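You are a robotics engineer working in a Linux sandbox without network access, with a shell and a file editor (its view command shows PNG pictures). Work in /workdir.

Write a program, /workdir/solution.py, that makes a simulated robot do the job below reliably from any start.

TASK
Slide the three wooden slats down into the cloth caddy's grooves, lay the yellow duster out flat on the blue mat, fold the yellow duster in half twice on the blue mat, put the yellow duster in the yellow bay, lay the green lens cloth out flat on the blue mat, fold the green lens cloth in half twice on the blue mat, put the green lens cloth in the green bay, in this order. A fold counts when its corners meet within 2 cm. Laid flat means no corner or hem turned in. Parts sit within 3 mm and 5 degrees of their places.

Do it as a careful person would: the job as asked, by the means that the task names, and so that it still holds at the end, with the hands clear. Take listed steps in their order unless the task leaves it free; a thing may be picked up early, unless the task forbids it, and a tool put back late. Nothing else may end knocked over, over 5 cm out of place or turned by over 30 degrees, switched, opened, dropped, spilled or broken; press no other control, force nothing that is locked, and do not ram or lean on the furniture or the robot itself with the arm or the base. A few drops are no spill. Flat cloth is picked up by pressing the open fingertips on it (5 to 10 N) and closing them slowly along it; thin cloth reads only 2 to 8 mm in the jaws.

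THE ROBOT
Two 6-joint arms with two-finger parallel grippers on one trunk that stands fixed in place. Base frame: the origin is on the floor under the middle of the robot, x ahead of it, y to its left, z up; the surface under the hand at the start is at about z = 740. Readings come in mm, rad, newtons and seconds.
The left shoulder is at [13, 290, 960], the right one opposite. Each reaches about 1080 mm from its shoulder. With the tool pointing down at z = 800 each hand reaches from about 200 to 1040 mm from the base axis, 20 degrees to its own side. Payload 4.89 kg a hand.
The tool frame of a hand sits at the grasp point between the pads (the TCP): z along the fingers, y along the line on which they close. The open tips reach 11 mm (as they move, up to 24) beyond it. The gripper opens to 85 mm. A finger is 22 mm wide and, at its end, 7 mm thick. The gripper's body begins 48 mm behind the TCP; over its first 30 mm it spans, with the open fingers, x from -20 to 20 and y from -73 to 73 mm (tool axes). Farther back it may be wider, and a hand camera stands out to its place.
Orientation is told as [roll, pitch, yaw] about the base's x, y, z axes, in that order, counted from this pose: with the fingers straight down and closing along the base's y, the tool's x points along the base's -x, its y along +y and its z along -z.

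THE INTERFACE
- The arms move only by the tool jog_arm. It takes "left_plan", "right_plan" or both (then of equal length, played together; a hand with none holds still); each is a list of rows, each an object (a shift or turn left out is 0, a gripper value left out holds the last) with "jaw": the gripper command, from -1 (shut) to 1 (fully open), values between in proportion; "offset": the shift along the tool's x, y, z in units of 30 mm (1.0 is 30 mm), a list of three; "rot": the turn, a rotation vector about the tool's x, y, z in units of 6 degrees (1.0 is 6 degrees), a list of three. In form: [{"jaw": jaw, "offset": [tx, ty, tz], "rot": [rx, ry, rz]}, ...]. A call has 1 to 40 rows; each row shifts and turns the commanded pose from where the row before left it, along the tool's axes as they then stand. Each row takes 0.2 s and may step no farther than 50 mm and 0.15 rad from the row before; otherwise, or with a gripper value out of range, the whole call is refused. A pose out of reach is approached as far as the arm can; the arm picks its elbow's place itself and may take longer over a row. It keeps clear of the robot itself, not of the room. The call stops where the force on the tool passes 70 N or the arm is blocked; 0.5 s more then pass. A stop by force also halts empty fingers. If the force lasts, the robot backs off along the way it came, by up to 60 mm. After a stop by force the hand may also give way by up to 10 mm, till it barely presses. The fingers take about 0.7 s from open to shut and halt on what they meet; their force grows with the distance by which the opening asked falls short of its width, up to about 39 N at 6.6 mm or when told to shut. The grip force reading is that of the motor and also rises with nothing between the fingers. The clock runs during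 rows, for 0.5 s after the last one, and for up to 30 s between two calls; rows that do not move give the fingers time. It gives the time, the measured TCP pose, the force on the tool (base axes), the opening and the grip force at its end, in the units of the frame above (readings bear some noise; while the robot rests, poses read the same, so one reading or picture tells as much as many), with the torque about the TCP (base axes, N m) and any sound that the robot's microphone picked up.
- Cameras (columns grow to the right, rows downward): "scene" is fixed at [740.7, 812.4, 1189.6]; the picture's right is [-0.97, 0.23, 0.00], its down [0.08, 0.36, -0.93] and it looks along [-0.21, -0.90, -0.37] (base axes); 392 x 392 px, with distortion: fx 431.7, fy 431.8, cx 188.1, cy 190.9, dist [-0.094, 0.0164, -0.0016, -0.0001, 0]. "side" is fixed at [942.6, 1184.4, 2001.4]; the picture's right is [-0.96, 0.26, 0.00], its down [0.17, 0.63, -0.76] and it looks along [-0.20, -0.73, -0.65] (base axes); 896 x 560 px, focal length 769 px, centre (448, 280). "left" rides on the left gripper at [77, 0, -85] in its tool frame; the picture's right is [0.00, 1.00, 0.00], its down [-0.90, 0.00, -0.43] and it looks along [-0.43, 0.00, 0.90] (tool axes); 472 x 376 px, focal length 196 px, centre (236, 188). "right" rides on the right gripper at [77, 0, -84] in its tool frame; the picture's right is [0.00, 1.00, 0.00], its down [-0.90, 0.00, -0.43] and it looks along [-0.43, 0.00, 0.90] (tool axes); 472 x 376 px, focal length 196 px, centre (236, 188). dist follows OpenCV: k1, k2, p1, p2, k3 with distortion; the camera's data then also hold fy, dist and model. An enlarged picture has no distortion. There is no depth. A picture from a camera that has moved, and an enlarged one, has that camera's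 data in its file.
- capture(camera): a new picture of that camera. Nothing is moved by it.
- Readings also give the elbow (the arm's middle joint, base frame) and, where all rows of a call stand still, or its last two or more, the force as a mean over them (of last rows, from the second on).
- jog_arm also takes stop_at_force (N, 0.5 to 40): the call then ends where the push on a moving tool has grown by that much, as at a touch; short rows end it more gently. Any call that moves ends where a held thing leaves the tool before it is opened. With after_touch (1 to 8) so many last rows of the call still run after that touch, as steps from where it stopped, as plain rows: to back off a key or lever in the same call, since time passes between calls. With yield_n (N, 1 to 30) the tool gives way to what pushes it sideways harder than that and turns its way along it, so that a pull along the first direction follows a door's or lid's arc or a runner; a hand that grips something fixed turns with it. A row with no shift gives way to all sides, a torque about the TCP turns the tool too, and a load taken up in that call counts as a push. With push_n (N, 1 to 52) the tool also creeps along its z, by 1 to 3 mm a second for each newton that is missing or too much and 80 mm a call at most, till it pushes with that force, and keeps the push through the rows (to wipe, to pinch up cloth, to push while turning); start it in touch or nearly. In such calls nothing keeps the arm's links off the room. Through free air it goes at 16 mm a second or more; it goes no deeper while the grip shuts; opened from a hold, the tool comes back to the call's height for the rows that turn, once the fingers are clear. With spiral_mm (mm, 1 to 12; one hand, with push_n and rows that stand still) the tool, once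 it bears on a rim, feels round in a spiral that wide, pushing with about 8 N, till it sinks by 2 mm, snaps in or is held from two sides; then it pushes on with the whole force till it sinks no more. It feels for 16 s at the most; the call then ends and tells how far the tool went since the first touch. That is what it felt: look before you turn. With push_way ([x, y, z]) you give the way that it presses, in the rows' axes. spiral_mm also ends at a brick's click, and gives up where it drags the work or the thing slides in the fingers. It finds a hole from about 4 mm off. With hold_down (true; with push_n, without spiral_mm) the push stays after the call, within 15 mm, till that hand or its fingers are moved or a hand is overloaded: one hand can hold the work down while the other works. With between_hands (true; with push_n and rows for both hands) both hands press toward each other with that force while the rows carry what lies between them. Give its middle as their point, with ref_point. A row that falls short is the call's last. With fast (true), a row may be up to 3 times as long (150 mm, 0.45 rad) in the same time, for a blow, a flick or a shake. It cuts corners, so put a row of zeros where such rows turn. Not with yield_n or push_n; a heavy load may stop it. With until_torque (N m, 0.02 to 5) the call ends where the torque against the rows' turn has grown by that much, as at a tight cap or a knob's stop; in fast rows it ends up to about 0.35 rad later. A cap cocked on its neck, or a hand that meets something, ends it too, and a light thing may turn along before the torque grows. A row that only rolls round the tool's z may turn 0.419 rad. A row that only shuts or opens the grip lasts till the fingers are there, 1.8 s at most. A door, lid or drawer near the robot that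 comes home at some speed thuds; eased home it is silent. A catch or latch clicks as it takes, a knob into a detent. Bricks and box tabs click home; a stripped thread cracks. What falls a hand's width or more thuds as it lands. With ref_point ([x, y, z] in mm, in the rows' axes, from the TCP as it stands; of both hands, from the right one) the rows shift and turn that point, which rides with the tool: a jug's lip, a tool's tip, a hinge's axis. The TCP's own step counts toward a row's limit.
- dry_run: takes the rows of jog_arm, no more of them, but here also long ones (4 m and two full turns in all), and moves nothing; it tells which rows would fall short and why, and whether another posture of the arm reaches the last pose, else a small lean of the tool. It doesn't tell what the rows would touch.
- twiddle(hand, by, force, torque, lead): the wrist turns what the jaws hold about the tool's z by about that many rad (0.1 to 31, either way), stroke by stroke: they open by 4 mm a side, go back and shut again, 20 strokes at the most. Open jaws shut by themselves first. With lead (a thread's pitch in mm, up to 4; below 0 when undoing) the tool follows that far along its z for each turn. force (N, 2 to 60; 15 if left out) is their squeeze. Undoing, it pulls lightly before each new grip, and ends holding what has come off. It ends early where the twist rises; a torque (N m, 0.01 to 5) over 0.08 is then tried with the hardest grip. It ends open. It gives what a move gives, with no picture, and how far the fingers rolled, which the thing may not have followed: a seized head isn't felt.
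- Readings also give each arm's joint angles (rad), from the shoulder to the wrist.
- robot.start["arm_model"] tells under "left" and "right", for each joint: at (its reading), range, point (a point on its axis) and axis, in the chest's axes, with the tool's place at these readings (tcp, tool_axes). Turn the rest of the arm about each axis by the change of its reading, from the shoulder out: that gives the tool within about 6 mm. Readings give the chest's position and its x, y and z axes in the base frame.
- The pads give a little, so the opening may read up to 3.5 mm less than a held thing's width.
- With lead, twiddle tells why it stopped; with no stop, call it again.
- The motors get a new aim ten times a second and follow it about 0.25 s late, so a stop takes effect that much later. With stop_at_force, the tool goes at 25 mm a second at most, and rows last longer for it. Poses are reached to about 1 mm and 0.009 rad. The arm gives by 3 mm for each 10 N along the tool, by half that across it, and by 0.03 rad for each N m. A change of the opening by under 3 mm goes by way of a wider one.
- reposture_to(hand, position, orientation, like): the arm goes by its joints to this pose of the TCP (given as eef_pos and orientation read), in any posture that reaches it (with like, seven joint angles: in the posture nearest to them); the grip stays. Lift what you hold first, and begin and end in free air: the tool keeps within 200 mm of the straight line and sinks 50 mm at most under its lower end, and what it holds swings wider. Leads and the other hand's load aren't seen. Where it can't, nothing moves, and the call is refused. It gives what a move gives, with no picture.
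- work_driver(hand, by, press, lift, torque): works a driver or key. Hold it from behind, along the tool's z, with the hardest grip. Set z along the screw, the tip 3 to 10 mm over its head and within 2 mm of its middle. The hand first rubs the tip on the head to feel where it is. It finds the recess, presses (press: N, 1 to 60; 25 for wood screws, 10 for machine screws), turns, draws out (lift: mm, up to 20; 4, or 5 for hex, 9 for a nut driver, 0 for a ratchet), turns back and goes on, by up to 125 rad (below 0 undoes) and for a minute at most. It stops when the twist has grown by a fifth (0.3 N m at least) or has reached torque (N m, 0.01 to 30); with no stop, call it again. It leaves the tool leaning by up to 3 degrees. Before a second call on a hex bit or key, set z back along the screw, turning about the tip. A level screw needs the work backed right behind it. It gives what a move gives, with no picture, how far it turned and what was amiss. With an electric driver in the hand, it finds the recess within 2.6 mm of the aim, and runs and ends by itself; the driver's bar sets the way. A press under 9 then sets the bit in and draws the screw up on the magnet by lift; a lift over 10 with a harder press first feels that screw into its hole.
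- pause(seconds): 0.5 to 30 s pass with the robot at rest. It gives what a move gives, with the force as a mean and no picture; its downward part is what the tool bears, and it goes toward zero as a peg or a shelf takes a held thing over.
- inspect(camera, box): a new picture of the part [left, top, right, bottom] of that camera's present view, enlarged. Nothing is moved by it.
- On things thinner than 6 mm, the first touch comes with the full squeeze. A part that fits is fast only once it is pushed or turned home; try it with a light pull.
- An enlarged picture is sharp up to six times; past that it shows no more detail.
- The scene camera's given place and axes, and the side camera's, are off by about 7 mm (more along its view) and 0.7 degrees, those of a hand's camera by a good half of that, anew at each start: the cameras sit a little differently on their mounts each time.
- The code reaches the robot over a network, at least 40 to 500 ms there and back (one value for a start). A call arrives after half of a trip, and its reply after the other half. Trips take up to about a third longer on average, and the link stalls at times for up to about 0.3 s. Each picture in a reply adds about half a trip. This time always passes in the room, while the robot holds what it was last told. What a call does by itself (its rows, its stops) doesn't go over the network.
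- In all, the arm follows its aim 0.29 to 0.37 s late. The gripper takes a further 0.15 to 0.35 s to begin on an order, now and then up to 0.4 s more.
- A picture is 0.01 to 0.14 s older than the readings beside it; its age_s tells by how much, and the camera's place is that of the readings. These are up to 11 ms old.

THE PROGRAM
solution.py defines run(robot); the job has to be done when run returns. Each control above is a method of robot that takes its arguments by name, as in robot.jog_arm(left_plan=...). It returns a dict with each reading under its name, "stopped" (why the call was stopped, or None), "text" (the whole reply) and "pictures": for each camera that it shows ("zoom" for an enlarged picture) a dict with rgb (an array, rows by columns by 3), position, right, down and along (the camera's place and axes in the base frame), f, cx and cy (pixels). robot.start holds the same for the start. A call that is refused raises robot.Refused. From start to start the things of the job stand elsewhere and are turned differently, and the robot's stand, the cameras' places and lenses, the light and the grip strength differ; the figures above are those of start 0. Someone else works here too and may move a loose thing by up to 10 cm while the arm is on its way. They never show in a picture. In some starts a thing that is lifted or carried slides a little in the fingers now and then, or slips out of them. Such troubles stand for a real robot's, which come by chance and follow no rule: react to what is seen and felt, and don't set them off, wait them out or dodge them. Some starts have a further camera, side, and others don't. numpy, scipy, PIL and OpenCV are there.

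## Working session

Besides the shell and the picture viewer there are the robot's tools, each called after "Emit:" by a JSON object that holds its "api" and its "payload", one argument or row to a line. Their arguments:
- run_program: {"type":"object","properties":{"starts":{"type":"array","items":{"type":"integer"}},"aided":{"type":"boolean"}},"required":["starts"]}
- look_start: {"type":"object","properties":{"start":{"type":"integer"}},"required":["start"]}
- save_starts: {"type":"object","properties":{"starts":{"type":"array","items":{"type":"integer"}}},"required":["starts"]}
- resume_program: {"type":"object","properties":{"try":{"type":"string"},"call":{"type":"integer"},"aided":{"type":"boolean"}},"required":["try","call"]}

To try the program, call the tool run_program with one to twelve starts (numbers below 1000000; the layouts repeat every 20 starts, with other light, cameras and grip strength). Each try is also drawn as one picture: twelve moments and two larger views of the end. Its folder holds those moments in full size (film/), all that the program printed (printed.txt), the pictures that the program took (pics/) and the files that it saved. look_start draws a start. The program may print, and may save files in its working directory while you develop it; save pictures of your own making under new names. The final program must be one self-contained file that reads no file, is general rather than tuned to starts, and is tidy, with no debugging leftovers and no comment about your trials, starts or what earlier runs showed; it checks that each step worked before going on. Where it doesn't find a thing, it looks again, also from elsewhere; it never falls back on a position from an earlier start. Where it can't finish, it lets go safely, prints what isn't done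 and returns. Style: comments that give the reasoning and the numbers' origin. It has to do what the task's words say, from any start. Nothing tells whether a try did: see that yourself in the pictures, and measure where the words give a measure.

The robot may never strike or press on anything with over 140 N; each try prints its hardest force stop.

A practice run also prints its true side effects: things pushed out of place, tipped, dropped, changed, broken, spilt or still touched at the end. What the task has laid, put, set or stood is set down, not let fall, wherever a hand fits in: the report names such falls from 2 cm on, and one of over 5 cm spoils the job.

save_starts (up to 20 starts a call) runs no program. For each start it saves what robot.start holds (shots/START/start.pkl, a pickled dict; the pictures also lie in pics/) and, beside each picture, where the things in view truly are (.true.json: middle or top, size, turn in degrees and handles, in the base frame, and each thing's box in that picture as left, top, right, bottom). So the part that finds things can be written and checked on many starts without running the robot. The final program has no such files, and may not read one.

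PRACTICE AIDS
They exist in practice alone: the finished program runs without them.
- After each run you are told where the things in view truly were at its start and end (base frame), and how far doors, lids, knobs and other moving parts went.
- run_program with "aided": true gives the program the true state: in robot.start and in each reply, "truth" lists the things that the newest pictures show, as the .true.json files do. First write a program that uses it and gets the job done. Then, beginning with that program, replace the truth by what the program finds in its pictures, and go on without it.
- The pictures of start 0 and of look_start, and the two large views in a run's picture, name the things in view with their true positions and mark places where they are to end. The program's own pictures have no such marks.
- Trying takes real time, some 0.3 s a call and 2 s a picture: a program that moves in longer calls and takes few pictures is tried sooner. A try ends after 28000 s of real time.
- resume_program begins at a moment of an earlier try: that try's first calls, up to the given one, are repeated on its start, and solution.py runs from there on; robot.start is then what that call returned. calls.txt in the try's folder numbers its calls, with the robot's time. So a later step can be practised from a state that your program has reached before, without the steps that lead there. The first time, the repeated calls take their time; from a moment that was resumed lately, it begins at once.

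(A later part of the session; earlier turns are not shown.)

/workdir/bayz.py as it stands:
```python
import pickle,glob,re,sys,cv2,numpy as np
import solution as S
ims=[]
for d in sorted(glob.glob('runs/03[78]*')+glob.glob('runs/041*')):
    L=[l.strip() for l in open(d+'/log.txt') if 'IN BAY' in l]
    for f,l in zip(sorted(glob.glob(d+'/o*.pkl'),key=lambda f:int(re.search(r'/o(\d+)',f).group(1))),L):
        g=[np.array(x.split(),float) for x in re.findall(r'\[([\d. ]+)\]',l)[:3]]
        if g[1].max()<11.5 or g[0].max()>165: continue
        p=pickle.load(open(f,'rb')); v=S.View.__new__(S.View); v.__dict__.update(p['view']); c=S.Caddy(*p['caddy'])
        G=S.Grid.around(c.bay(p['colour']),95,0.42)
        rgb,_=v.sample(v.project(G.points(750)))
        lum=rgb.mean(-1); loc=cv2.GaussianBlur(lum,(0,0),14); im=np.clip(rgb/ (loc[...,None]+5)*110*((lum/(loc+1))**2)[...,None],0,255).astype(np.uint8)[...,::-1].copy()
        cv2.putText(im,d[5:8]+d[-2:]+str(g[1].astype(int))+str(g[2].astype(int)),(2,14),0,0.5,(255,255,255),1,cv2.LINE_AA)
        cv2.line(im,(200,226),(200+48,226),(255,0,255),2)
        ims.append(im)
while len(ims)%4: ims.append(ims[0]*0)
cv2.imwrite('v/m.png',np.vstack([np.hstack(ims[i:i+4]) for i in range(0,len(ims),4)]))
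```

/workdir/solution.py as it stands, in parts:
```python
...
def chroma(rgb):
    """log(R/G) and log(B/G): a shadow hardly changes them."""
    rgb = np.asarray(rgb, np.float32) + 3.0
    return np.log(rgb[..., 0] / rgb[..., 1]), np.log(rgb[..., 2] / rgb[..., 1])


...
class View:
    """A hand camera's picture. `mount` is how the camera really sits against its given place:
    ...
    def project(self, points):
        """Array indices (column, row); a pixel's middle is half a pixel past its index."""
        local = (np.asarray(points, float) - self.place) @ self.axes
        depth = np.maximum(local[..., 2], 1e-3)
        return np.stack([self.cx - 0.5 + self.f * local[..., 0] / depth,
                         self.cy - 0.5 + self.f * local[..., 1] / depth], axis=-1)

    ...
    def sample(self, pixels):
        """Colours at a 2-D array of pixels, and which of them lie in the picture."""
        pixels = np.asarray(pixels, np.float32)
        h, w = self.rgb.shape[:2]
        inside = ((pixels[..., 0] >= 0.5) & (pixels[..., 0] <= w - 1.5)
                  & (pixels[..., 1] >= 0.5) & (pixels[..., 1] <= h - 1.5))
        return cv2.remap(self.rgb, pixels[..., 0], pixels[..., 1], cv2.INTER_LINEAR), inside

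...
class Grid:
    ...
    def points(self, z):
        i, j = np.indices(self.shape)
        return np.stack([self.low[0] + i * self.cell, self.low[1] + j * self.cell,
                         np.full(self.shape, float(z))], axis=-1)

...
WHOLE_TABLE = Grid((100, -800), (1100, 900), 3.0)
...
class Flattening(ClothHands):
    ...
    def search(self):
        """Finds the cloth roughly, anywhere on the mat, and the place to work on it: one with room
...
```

View /workdir/v/m.png

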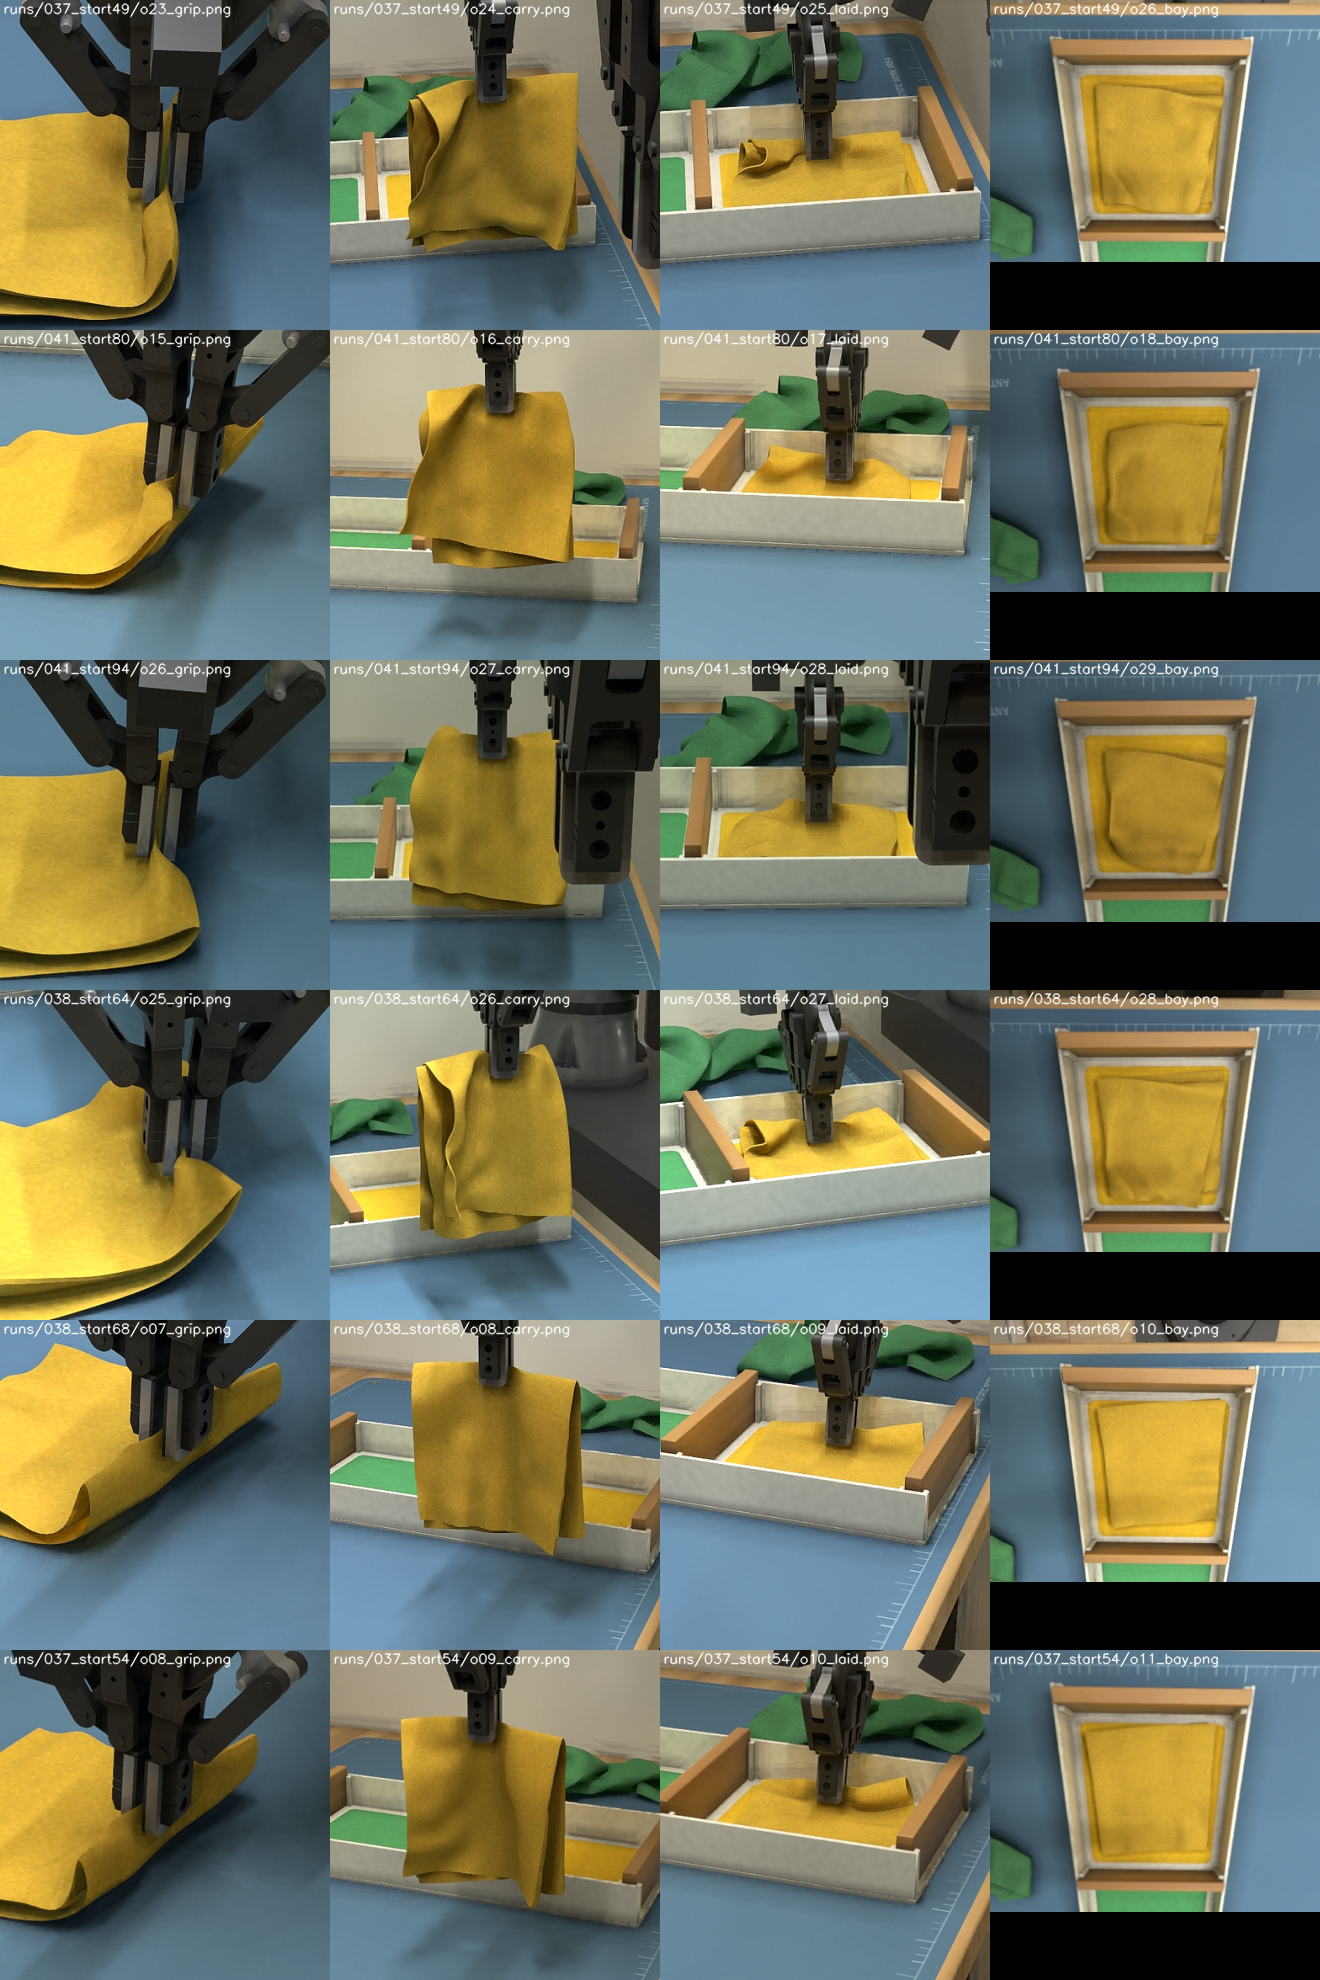

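```bash
cd /workdir; sed -i 's/if g\[1\].max()<11.5 or g\[0\].max()>165: continue/if not 5.5<g[1].max()<11.5 or g[0].max()>165: continue/; s/95,0.42/95,0.5/; s/(200,226),(200+48,226)/(170,190),(210,190)/; s/%4/%5/; s/i+4/i+5/; s/len(ims),4/len(ims),5/' bayz.py; python3 bayz.py; cat > cast.py <<'E'
import glob,json,cv2,numpy as np,re
import solution as S
def load(f):
    j=json.load(open(f[:-4]+'.json')); j['rgb']=cv2.imread(f)[...,::-1]; return S.View(j,np.zeros(6),True)
seen={}
for f in sorted(glob.glob('runs/*/pics/000_[lr]*t.png')+glob.glob('shots/*/pics/000_[lr]*t.png')):
    n=int(re.search(r'(?:start|shots/)(\d+)',f).group(1)); k=(n,f[-8:-4])
    if k in seen or 'runs/039' in f or 'runs/040' in f: continue
    try: v=load(f)
    except Exception as e: print(f,e); break
    rgb,ins=v.sample(v.project(S.WHOLE_TABLE.points(740))); rgb=rgb[ins]
    u,w=S.chroma(rgb); b=w-u; m=b>np.percentile(b,80)
    seen[k]=(np.median(u[m]),np.median(w[m]),np.median(rgb[m][:,1]))
A=np.array(list(seen.values())); K=list(seen)
np.set_printoptions(precision=2,suppress=True)
print(len(A)); print(np.percentile(A,[0,1,5,25,50,75,95,99,100],axis=0))
for c in range(3):
    o=np.argsort(A[:,c]); print([(K[i],A[i].round(2).tolist()) for i in list(o[:4])+list(o[-4:])])
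E
python3 cast.py
```

```text
136
[[ -0.36  -0.11  62.73]
 [ -0.36   0.03  68.32]
 [ -0.32   0.07  73.44]
 [ -0.28   0.1   82.47]
 [ -0.27   0.12  94.77]
 [ -0.25   0.15 105.99]
 [ -0.22   0.19 125.92]
 [ -0.2    0.2  135.67]
 [ -0.07   0.22 142.63]]
[((21, 'ight'), [-0.36000001430511475, 0.1899999976158142, 97.94999694824219]), ((42, 'ight'), [-0.36000001430511475, 0.12999999523162842, 83.8499984741211]), ((59, 'ight'), [-0.3499999940395355, 0.20000000298023224, 81.63999938964844]), ((49, 'left'), [-0.3400000035762787, 0.2199999988079071, 91.16000366210938]), ((83, 'ight'), [-0.20000000298023224, 0.05999999865889549, 67.58000183105469]), ((71, 'left'), [-0.20000000298023224, 0.09000000357627869, 99.44999694824219]), ((98, 'left'), [-0.1899999976158142, 0.07000000029802322, 115.37000274658203]), ((93, 'ight'), [-0.07000000029802322, 0.009999999776482582, 73.7300033569336])]
[((78, 'left'), [-0.2800000011920929, -0.10999999940395355, 103.37000274658203]), ((93, 'ight'), [-0.07000000029802322, 0.009999999776482582, 73.7300033569336]), ((83, 'ight'), [-0.20000000298023224, 0.05999999865889549, 67.58000183105469]), ((9, 'ight'), [-0.23999999463558197, 0.05999999865889549, 80.44000244140625]), ((49, 'ight'), [-0.3199999928474426, 0.1899999976158142, 85.2699966430664]), ((8, 'left'), [-0.33000001311302185, 0.20000000298023224, 112.93000030517578]), ((59, 'ight'), [-0.3499999940395355, 0.20000000298023224, 81.63999938964844]), ((49, 'left'), [-0.3400000035762787, 0.2199999988079071, 91.16000366210938])]
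[((18, 'ight'), [-0.27000001072883606, 0.07000000029802322, 62.72999954223633]), ((83, 'ight'), [-0.20000000298023224, 0.05999999865889549, 67.58000183105469]), ((6, 'ight'), [-0.30000001192092896, 0.15000000596046448, 69.68000030517578]), ((53, 'ight'), [-0.25, 0.11999999731779099, 69.8499984741211]), ((68, 'left'), [-0.2800000011920929, 0.15000000596046448, 134.60000610351562]), ((86, 'left'), [-0.25, 0.12999999523162842, 135.1300048828125]), ((19, 'left'), [-0.23999999463558197, 0.10000000149011612, 135.9499969482422]), ((1, 'left'), [-0.23000000417232513, 0.09000000357627869, 142.6300048828125])]
Traceback (most recent call last):
  File "/workdir/bayz.py", line 17, in <module>
    cv2.imwrite('v/m.png',np.vstack([np.hstack(ims[i:i+5]) for i in range(0,len(ims),5)]))
                          ~~~~~~~~~^^^^^^^^^^^^^^^^^^^^^^^^^^^^^^^^^^^^^^^^^^^^^^^^^^^^^^
    return _nx.concatenate(arrs, 0, dtype=dtype, casting=casting)
           ~~~~~~~~~~~~~~~^^^^^^^^^^^^^^^^^^^^^^^^^^^^^^^^^^^^^^^
ValueError: all the input array dimensions except for the concatenation axis must match exactly, but along dimension 1, the array at index 0 has size 1901 and the array at index 1 has size 1900
```

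View /workdir/v/m.png

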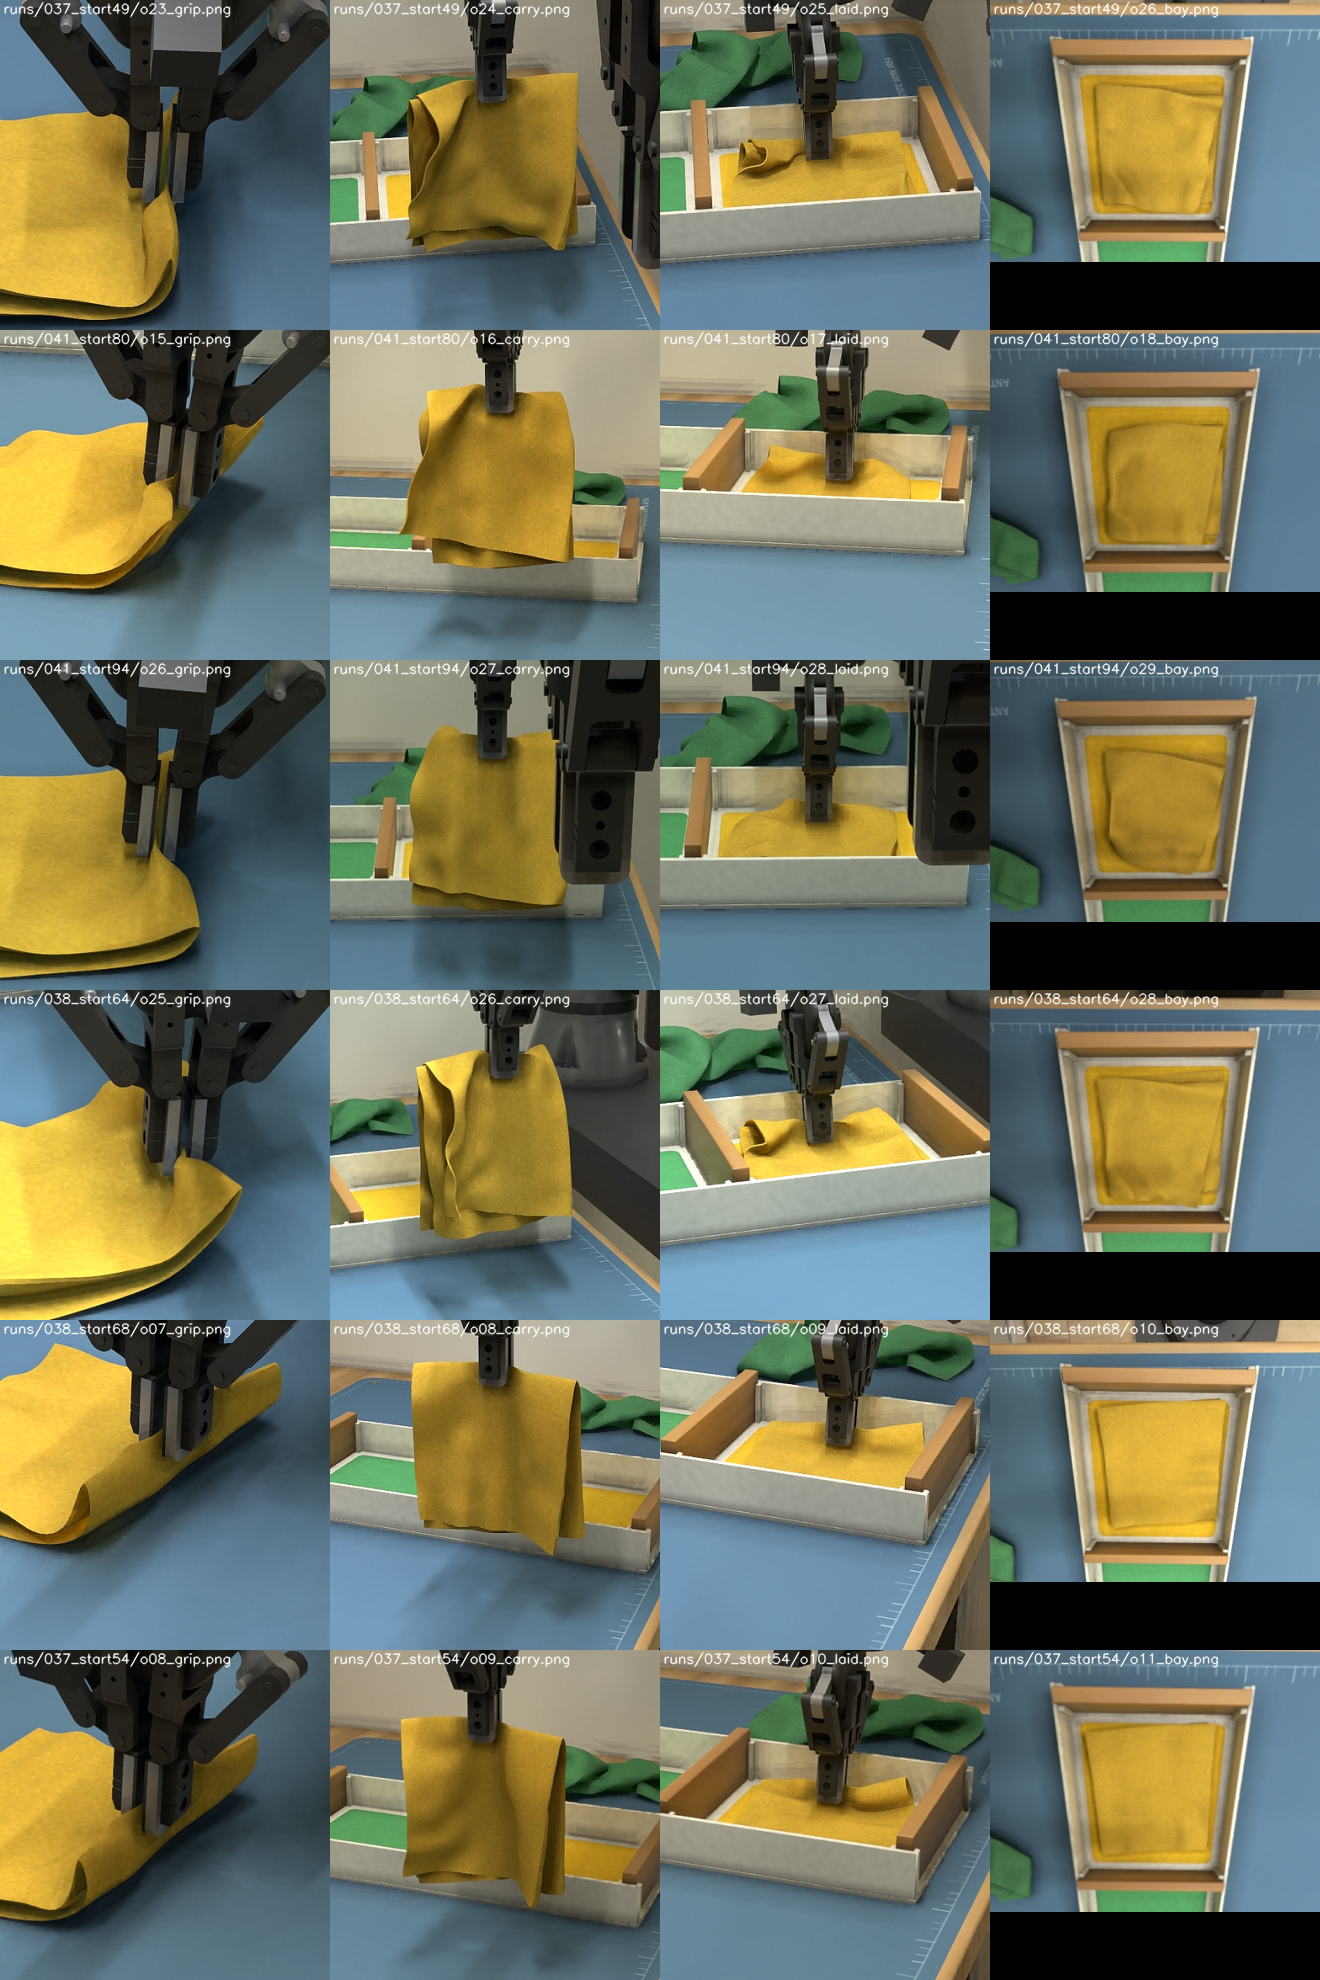

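```bash
cd /workdir; ls src; cat mk.sh; wc -l src/*; cat src/e_site.py
```

```text
a_base.py
b_vision.py
c_things.py
d_arms.py
e_site.py
exp15.py
exp16.py
exp17.py
exp18.py
exp19.py
exp20.py
exp21.py
exp22.py
exp23.py
exp24.py
f_slat_sight.py
g_slat_work.py
h_outline.py
i_hold.py
j_cloth.py
k_fold.py
old
z_trace.py
#!/bin/bash
# ./mk.sh expN : dev build; ./mk.sh final : stripped build
cd /workdir/src
if [ "$1" = final ]; then cat [a-k]_*.py | grep -v '#dev$' > ../solution.py
else cat [a-k]_*.py z_trace.py $1.py > ../solution.py; fi
cd ..; python3 -m py_compile solution.py && python3 lint.py
    223 src/a_base.py
    169 src/b_vision.py
    116 src/c_things.py
    171 src/d_arms.py
     97 src/e_site.py
      1 src/exp15.py
     28 src/exp16.py
      6 src/exp17.py
      6 src/exp18.py
     31 src/exp19.py
      9 src/exp20.py
      9 src/exp21.py
     25 src/exp22.py
     62 src/exp23.py
      5 src/exp24.py
    196 src/f_slat_sight.py
    353 src/g_slat_work.py
    167 src/h_outline.py
    223 src/i_hold.py
    311 src/j_cloth.py
    273 src/k_fold.py
      0 src/old
     93 src/z_trace.py
   2574 total


# ---------------------------------------------------------------- the work place

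class Site:
    """Finds the mat and the caddy, and trues the hand cameras up on the caddy's liners."""

    def __init__(self, arms):
        self.arms = arms
        self.mat = self.caddy = None
        self.views = {h: [] for h in HANDS}

    def all_views(self):
        return self.views["left"] + self.views["right"]

    def survey(self, height=1120.0):
        """Both hands look down on the table from near and from far."""
        self.views = {h: [] for h in HANDS}
        rows = (400.0, 690.0) if self.mat is None else (self.mat.middle[0] - 90, min(self.mat.middle[0] + 130, 740))
        for x in rows:
            self.arms.travel({h: Pose((x, 200 * SIDE[h], height), tool_axes()) for h in HANDS},
                             gaps=dict.fromkeys(HANDS, FULL_OPEN), still=1)
            for hand in HANDS:
                self.views[hand].append(self.arms.look(hand))
        return self.all_views()

    def locate(self):
        for height in (1120.0, 1200.0, 1050.0):
            views = self.survey(height)
            self.mat = self.arms.mat = find_mat(views)
            self.caddy = self.mat and find_caddy(views, self.mat)
            if self.caddy is not None and self.calibrate():
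                self.mat = self.arms.mat = find_mat(views) or self.mat
                return
        raise Trouble("the mat with the caddy wasn't found")

    def calibrate(self):
        """Views from opposite sides part the camera's offset from the caddy's place; views from
        its two ends part the camera's twist from the caddy's."""
        arms, quarter = self.arms, math.pi / 2
        views = {h: list(self.views[h]) for h in HANDS}
        spots = {"left": ((0, -quarter, 290), (-60, 0, 380)),
                 "right": ((90, quarter, 240), (-90, quarter, 240), (0, 0, 400), (-90, -quarter, 240), (90, -quarter, 240))}
        for hand in HANDS:
            for along, yaw, height in spots[hand]:
                pose = arms.view_pose(hand, at(self.caddy.middle + along * self.caddy.along, FLOOR_Z), height, (yaw,))
                if pose is not None:
                    arms.travel({hand: pose}, still=2)
                    views[hand].append(arms.look(hand))
        for hand in ("right", "left"):
            caddy, mount, scatter = fit_caddy(self.caddy, views[hand], arms.mount[hand], hand == "right", True)
            note("calibrated", hand, caddy.middle, round(math.degrees(caddy.angle), 2), mount[:3], np.degrees(mount[3:]), round(scatter, 2))  #dev
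            # Six times the stated error of a mount can only be a false fit.
            if scatter > 0.8 or norm(mount[:3]) > 25 or norm(mount[3:]) > 0.04:
                return False
            self.caddy, arms.mount[hand] = caddy, mount
            # The floor between the liners is the white that takes out each camera's colour cast.
            strip = np.c_[caddy.middle + np.linspace(-50, 50, 21)[:, None] * caddy.across, np.full(21, FLOOR_Z)]
            whites = [rgb[inside] for rgb, inside in (v.sample(v.project(strip[None])) for v in views[hand])]
            white = np.median(np.concatenate(whites), axis=0)
            gain = np.clip(white[1] / white * np.exp([0.03, 0.0, -0.11]), 0.8, 1.25)
            arms.balance[hand] = arms.balance[hand] * gain
            for view in views[hand]:
                view.rgb *= gain.astype(np.float32)
        return True

    def check_caddy(self, view, colours=(YELLOW, GREEN)):
        """Brings the caddy's place up to date from a view of the right hand. False if it isn't there."""
        caddy, _, scatter = fit_caddy(self.caddy, [view], self.arms.mount["right"], colours=colours)
        note("caddy", caddy.middle, round(math.degrees(caddy.angle), 2), round(scatter, 2))  #dev
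        if scatter < 0.9:
            self.caddy = caddy
        return scatter < 0.9

    def see_caddy(self, place, height, colours=(YELLOW, GREEN), yaw=0.0):
        """Looks down on the spot `place` mm along the caddy and brings the caddy's place up to date
        from the liners of these colours. If it has been moved, it is sought from higher up."""
        for above in (560, 640, None):
            view = self.arms.look_at(at(self.caddy.middle + place * self.caddy.along, FLOOR_Z), height,
                                     ("right",), None, yaws=(yaw, 0.0))
            if self.check_caddy(view, colours):
                return view
            if above:
                wide = self.arms.look_at(at(self.caddy.middle, FLOOR_Z), above, ("right",), None, yaws=(-math.pi / 2, 0.0))
                self.caddy = find_caddy([wide], self.mat) or self.caddy
        raise Trouble("the caddy wasn't found again")

    def free_map(self, *ignored):
        """How far each spot of WHOLE_TABLE is from the things of the last survey, leaving out those
        of the `ignored` colours. The mat's edge counts less and the caddy more than other things."""
        points = WHOLE_TABLE.points(TABLE_Z)
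        on_mat = self.mat.room(points)
        label = WHOLE_TABLE.classes(self.all_views(), TABLE_Z)
        things = opened(~np.isin(label, (MAT, UNSEEN) + ignored), 7) & (on_mat > 15)
        things[0, 0] = True
        return np.minimum.reduce([on_mat + 25, self.caddy.distance(points) - 15,
                                  ndimage.distance_transform_edt(~things) * WHOLE_TABLE.cell])wc: src/old: Is a directory
```

```bash
cd /workdir; cat src/k_fold.py; cat cast.py
```

```text
# ---------------------------------------------------------------- folding and putting away

FOLD_GAP = 38.0                     # gathers a ridge that stands clear of the fingertips
LIGHT_N = 2.5                       # the harder two layers are pressed, the more the mat holds the lower one back
CREASE_PITCH = 0.5                  # tips the held crease forward, so that it lies down when let go
MEET = 18.0                         # of the 20 mm within which corners must meet; the rest is the look's error
STOW_INSET = 30.0                   # this much of a packet's edge is clamped: more lets a layer slide out
STOW_PITCH = -0.12                  # keeps the outer finger on the mat, under the lowest layer


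class ClothWork(Flattening):
    """The whole job for one cloth."""

    fold_misses = 0

    def is_folded(self, outline, quad, folds):
        """Whether an outline is that of a cloth folded so often, with its corners together. Corners that
        miss each other across a fold add half of that to the width; along a fold they add all of it.
        The crease's ends are rounder than corners. A packet's outline can be right while a layer is
        turned back, which shows as shading inside it."""
        short, long = sorted((quad.sides[0::2], quad.sides[1::2]), key=np.mean)
        across = np.abs(2 * short - CLOTH_SIDE).max()
        along = max(long.max() - CLOTH_SIDE, 0.0) if folds == 1 else np.abs(2 * long - CLOTH_SIDE).max()
        rumpled = np.sum(outline.shading[outline.depth > 14] > 2.0) if folds == 2 else 0
        gaps = np.roll(quad.corner_gaps, -quad.hem_toward(self.ahead))
        note("folded", folds, quad.sides, gaps, quad.hem_gaps, round(quad.excess), round(quad.skew), rumpled, "miss", round(math.hypot(across, along)))  #dev
        apart = math.hypot(across, along)
        neat = (long.min() > CLOTH_SIDE / folds - 16 and rumpled < 900 and np.all(gaps < (18, 18, 11, 11))
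                and quad.hem_gaps.max() < 11 and quad.excess < 7)
        self.arms.report(f"fold {folds} " + (f"has its corners {apart:.0f} mm apart" if neat else "isn't neat"))
        return neat and apart < MEET

    def crease_nips(self, outline, quad, k, second):
        """The two ends of the line that halves hems k and k + 2."""
        closing, nips = quad.along[k], []
        for hem in (k, k + 2):
            middle, inward = quad.hem_middle(hem), quad.inward[hem]
            near = outline.rim[np.argsort(np.linalg.norm(outline.rim - middle, axis=1))[:25]]
            loose = second and bool(inward @ self.ahead > 0)
            place = middle + (np.median((near - middle) @ inward) + SIDE_INSET + loose) * inward
            nip = Nip(place + FOLD_GAP / 2 * closing, closing, inward, FOLD_GAP)
            if second:
                nip.force, nip.loose, nip.thickness = LIGHT_N, loose, (TWO_LAYERS, PLEATED)
            nips.append(nip)
        return nips

    def fold_plans(self, outline, quad, second):
        """The first fold is laid down turned by some 40 degrees, so that the second one too runs
        from one hand to the other."""
        if second:
            hems, angles = [int(np.argmax(quad.sides[:2]))], (0.0, -0.4, 0.4, -0.8, 0.8)
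        else:
            hems, angles = sorted((0, 1), key=lambda k: -abs(quad.along[k, 0])), (-0.7, -0.45, 0.7, 0.0)
        for k in hems:
            wanted = self.crease_nips(outline, quad, k, second)
            half = (quad.sides[k] + quad.sides[k + 2]) / 4
            drop = half - FOLD_GAP / 2
            for nips, hold in itertools.islice(self.holds_for(wanted), 5):
                for angle, forward in itertools.product(angles, (-1, 1)):
                    ahead = forward * way(angle)
                    down = slope(hold.but(angle=angle), self.spot + ahead * (half / 2 - 8), ahead, drop, CREASE_PITCH)
                    path = [hold.at_height(drop + 30)] + down
                    if self.has_room(down[1], hold.span / 2 + SIDE_INSET) and self.possible(between([hold] + path, 2)):
                        yield nips, hold, path, ahead

    def fold(self, outline, quad, second=False):
        """Pinches the cloth along the line of the fold and lifts it: the halves hang down face to face with
        their corners together, and are laid down as one. No hem is gripped, so none gets turned in.
        Tells whether it was laid down; the half that leads ends underneath."""
        plan = next(self.fold_plans(outline, quad, second), None)
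        if plan is None:
            note("NO FOLD PLAN")  #dev
            return False
        nips, hold, path, ahead = plan
        note("fold", second, int(FOLD_GAP), hold.angle, hold.twist, hold.lean, path[-1].angle, ahead)  #dev
        if not self.take(outline, nips, hold, path):
            return False
        self.go(path[:2], speed=110)
        self.go(path[2:], speed=100)
        note("LOST") if not self.holding() else None  #dev
        self.near, self.ahead = self.spot, ahead
        self.arms.jaws(dict.fromkeys(nips, 14.0))
        self.go([self.hold.at_height(20), self.hold.at_height(60).but(pitch=0.0)], speed=70)
        return True

    def fold_twice(self, outline, quad):
        """Folds the flat cloth. Returns the look at the packet, or None if it must be laid out again."""
        if not self.fold(outline, quad):
            self.fold_misses += 1
            if self.fold_misses % 3 == 0:
                self.turn_over(*self.look(), False)
            return None
        outline, quad = self.look()
        for _ in range(4):
            # A ridge left by a pinch shortens the long sides, and would keep the corners from meeting.
            for side in (-self.ahead, self.ahead):
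                k = quad.hem_toward(side)
                if (4 < CLOTH_SIDE - quad.sides[k] < 60 and abs(quad.sides[k - 1] - CLOTH_SIDE / 2) < 12
                        and self.draw_taut(outline, quad, k)):
                    outline, quad = self.look()
            if not self.is_folded(outline, quad, 1):
                break
            laid = self.fold(outline, quad, second=True)
            outline, quad = self.look()
            if laid:
                if self.is_folded(outline, quad, 2):
                    return outline, quad
                break
        self.peel(outline, quad, quad.hem_toward(-self.ahead))
        return None

    def stow_plans(self, quad):
        """By the middle of the last crease, which holds all layers together: the outer finger comes along
        the mat and shoves the edge up against the inner one. Hanging, the layers splay, and lowered straight
        into the bay they would land apart. So the packet trails in over a long wall, which draws them out."""
        caddy = self.site.caddy
        bay = caddy.bay(self.colour)
        k = quad.hem_toward(self.ahead)
        nip = Nip(quad.hem_middle(k) + STOW_INSET * quad.inward[k], quad.inward[k], gap=STOW_INSET + 8, force=FIRM_N)
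        nip.thickness = (ONE_LAYER, PLEATED)
        length = (quad.sides[k - 1] + quad.sides[k - 3]) / 2
        drop, wall = length - STOW_INSET + 8, -CADDY_WIDE / 2
        # Forth from the bay's middle, and height over its floor; the wall's top is at 36.
        stages = ((wall - 95, drop + 70), (wall - 90, drop + 25), (wall - 75, drop + 2), (wall, 60),
                  (wall / 2, 34), (0, 16), (length / 2 - STOW_INSET + 4, 10))
        ways = sorted((caddy.across, -caddy.across), key=lambda ahead: ahead @ (self.spot - bay))
        holds = sorted(self.holds_for([nip]), key=lambda pair: (max(map(abs, pair[1].lean.values())) > 0.2, "left" in pair[0]))
        for ahead, (nips, hold), lean, turns in itertools.product(ways, holds, (0.0, 0.1, -0.1), (0, 1, -1)):
            angle = hold.angle + wrap(heading(-ahead) - hold.angle) + 2 * math.pi * turns
            turned = hold.but(angle=angle, lean=dict.fromkeys(nips, lean))
            path = [hold.at_height(drop + 74)]
            path += [turned.but(middle=at(bay + ahead * forth, FLOOR_Z + height)) for forth, height in stages]
            path[-1] = path[-1].but(pitch=-0.18)
            if self.possible(between([hold] + path, 3), gap=18):
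                yield nips, hold.but(pitch=STOW_PITCH), path, ahead, drop

    def bay_points(self, half, cell):
        caddy = self.site.caddy
        steps = np.arange(-half, half + 1, cell)
        xy = caddy.bay(self.colour) + steps[:, None, None] * caddy.along + steps[None, :, None] * caddy.across
        return np.dstack([xy, np.full(xy.shape[:2], FLOOR_Z)])

    def carry_to_bay(self, outline, quad):
        """Tells whether the packet was let go in its bay."""
        caddy = self.site.caddy
        self.site.see_caddy((caddy.bay(self.colour) - caddy.middle) @ caddy.along, 300, (self.colour,))
        plan = next(self.stow_plans(quad), None)
        if plan is None:
            raise Trouble("no hand reaches both it and its bay")
        nips, hold, path, ahead, drop = plan
        hand, = nips
        note("stow", hold.angle, hold.twist, hold.lean, path[-1].angle, path[-1].lean)  #dev
        if not self.take(outline, nips, hold, path):
            return False
        spy(self.arms, "scene", self.hold.middle, 70, "grip")  #dev
        self.go(path[:2], speed=130)
        spy(self.arms, "scene", path[1].middle - UP * 70, 130, "carry")  #dev
        # Liner and cloth have one colour; any other below the hand means that the caddy was moved.
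        label = self.arms.look(hand).classes_at(self.bay_points(60, 10))
        over_bay = np.mean(np.isin(label, (self.colour, UNSEEN, OTHER))) > 0.8
        note("over bay", np.bincount(label.ravel(), minlength=7), self.arms.opening(hand))  #dev
        if over_bay:
            self.go(path[2:], speed=80)
            spy(self.arms, "scene", path[-1].middle - at(ahead * 40, 0), 130, "laid")  #dev
        else:
            ahead = self.ahead
            self.go(path[:1] + slope(hold, hold.middle[:2], ahead, drop), speed=100)
        held = self.holding()
        self.arms.jaws({hand: 18.0})
        # Going on a little, the inner finger lays the edge flat that was shoved up.
        self.go([self.hold.but(middle=self.hold.middle + at(ahead * forth, up))
                 for forth, up in ((6, 4), (18, 18), (18, 70))], speed=60)
        self.near, self.ahead = self.near if held else None, ahead
        return over_bay and held

    def lies_in_bay(self):
        """Its outline must still be a packet's. The edge that was held keeps a dent and a bulge; in the
        rest, a layer that is turned back shows as a sharp edge."""
        caddy = self.site.caddy
        bay = caddy.bay(self.colour)
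        view = self.arms.look_at(at(bay, FLOOR_Z), 330, ("right",))
        outline = outline_in_bay(view, self.colour, caddy)
        keepview(view, np.zeros((0, 3)), "", "bay")  #dev
        dump(dict(view=vars(view), caddy=(caddy.middle, caddy.angle), colour=self.colour, ahead=self.ahead))  #dev
        if outline is None:
            return False
        quad = Quad(outline)
        k = quad.hem_toward(self.ahead)
        loose = (outline.depth > 12) & ((outline.grid.points(0)[..., :2] - quad.hem_middle(k)) @ quad.inward[k] > 45)
        edges = np.sum(outline.shading[loose] > 4.0)
        share = outline.area / (CLOTH_SIDE / 2) ** 2
        beyond = np.abs((outline.rim - bay) @ np.array([caddy.along, caddy.across]).T).max() - BAY / 2
        note("IN BAY", round(beyond), round(share, 2), edges, *(np.roll(a, -k).round() for a in (quad.sides, quad.corner_gaps, quad.hem_gaps)), round(quad.skew), true_cloth(self.colour))  #dev
        return (beyond < 8 and 0.87 < share < 1.15 and edges < 150 and quad.corner_gaps.max() < MEET
                and np.delete(quad.hem_gaps, k).max() < 16 and quad.skew < 14)

    def fetch_from_bay(self):
        """Takes a cloth that came undone in its bay back to the work place."""
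        self.arms.report("it doesn't lie folded in its bay")
        caddy = self.site.caddy
        for aside in (0, 25, -25):
            nip = Nip(caddy.bay(self.colour) + aside * caddy.along + 22 * caddy.across, caddy.across, gap=44.0, force=FIRM_N)
            plans = ((nips, hold, self.lay_path(nips, hold, CLOTH_SIDE, False)) for nips, hold in self.holds_for([nip]))
            nips, hold, plan = next((plan for plan in plans if plan[2] is not None), (None,) * 3)
            note("FETCH", plan is not None)  #dev
            if plan is not None:
                self.hover(nips, hold.at_height(CADDY_FLOOR + 12), plan[0])
                got = self.pinch()
                if got:
                    self.go(plan[0], speed=130)
                self.let_go()
                if got:
                    self.near = self.spot
                    return
        self.near = None

    def stow(self, outline, quad):
        """Tells whether the packet lies in its bay, folded as it was."""
        for _ in range(3):
            if self.carry_to_bay(outline, quad):
                if self.lies_in_bay():
                    return True
                break
            if self.near is None:
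                break
            outline, quad = self.look()
            if not self.is_folded(outline, quad, 2):
                self.peel(outline, quad, quad.hem_toward(-self.ahead))
                return False
        else:
            return False
        self.fetch_from_bay()
        return False

    def run(self):
        """Whatever goes wrong on the way, the cloth is laid out again and the steps are taken in order."""
        for tries_left in (2, 1, 0):
            try:
                while True:
                    packet = self.fold_twice(*self.lay_flat())
                    if packet and self.stow(*packet):
                        return
            except Trouble as trouble:  #dev
                note("TROUBLE", trouble)  #dev
                if not tries_left:  #dev
                    raise  #dev
                self.arms.clear_hands()  #dev
                self.near = None  #dev
            except Trouble:
                if not tries_left:
                    raise
                self.arms.clear_hands()
                self.near = None


def run(robot):
    arms = Arms(robot)
    site = Site(arms)
    steps = [("the slats", SlatWork(site)), ("the yellow duster", ClothWork(site, YELLOW)),
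             ("the green lens cloth", ClothWork(site, GREEN))]
    try:
        site.locate()
        while steps:
            steps[0][1].run()
            arms.report("done with " + steps.pop(0)[0])
    except Trouble as trouble:
        print(f"Not done: {', '.join(name for name, _ in steps)} ({trouble})")
    try:
        arms.clear_hands()
    except Trouble as trouble:
        print(f"The hands aren't back in their places ({trouble})")
import glob,json,cv2,numpy as np,re
import solution as S
def load(f):
    j=json.load(open(f[:-4]+'.json')); j['rgb']=cv2.imread(f)[...,::-1]; return S.View(j,np.zeros(6),True)
seen={}
for f in sorted(glob.glob('runs/*/pics/000_[lr]*t.png')+glob.glob('shots/*/pics/000_[lr]*t.png')):
    n=int(re.search(r'(?:start|shots/)(\d+)',f).group(1)); k=(n,f[-8:-4])
    if k in seen or 'runs/039' in f or 'runs/040' in f: continue
    try: v=load(f)
    except Exception as e: print(f,e); break
    rgb,ins=v.sample(v.project(S.WHOLE_TABLE.points(740))); rgb=rgb[ins]
    u,w=S.chroma(rgb); b=w-u; m=b>np.percentile(b,80)
    seen[k]=(np.median(u[m]),np.median(w[m]),np.median(rgb[m][:,1]))
A=np.array(list(seen.values())); K=list(seen)
np.set_printoptions(precision=2,suppress=True)
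print(len(A)); print(np.percentile(A,[0,1,5,25,50,75,95,99,100],axis=0))
for c in range(3):
    o=np.argsort(A[:,c]); print([(K[i],A[i].round(2).tolist()) for i in list(o[:4])+list(o[-4:])])
```

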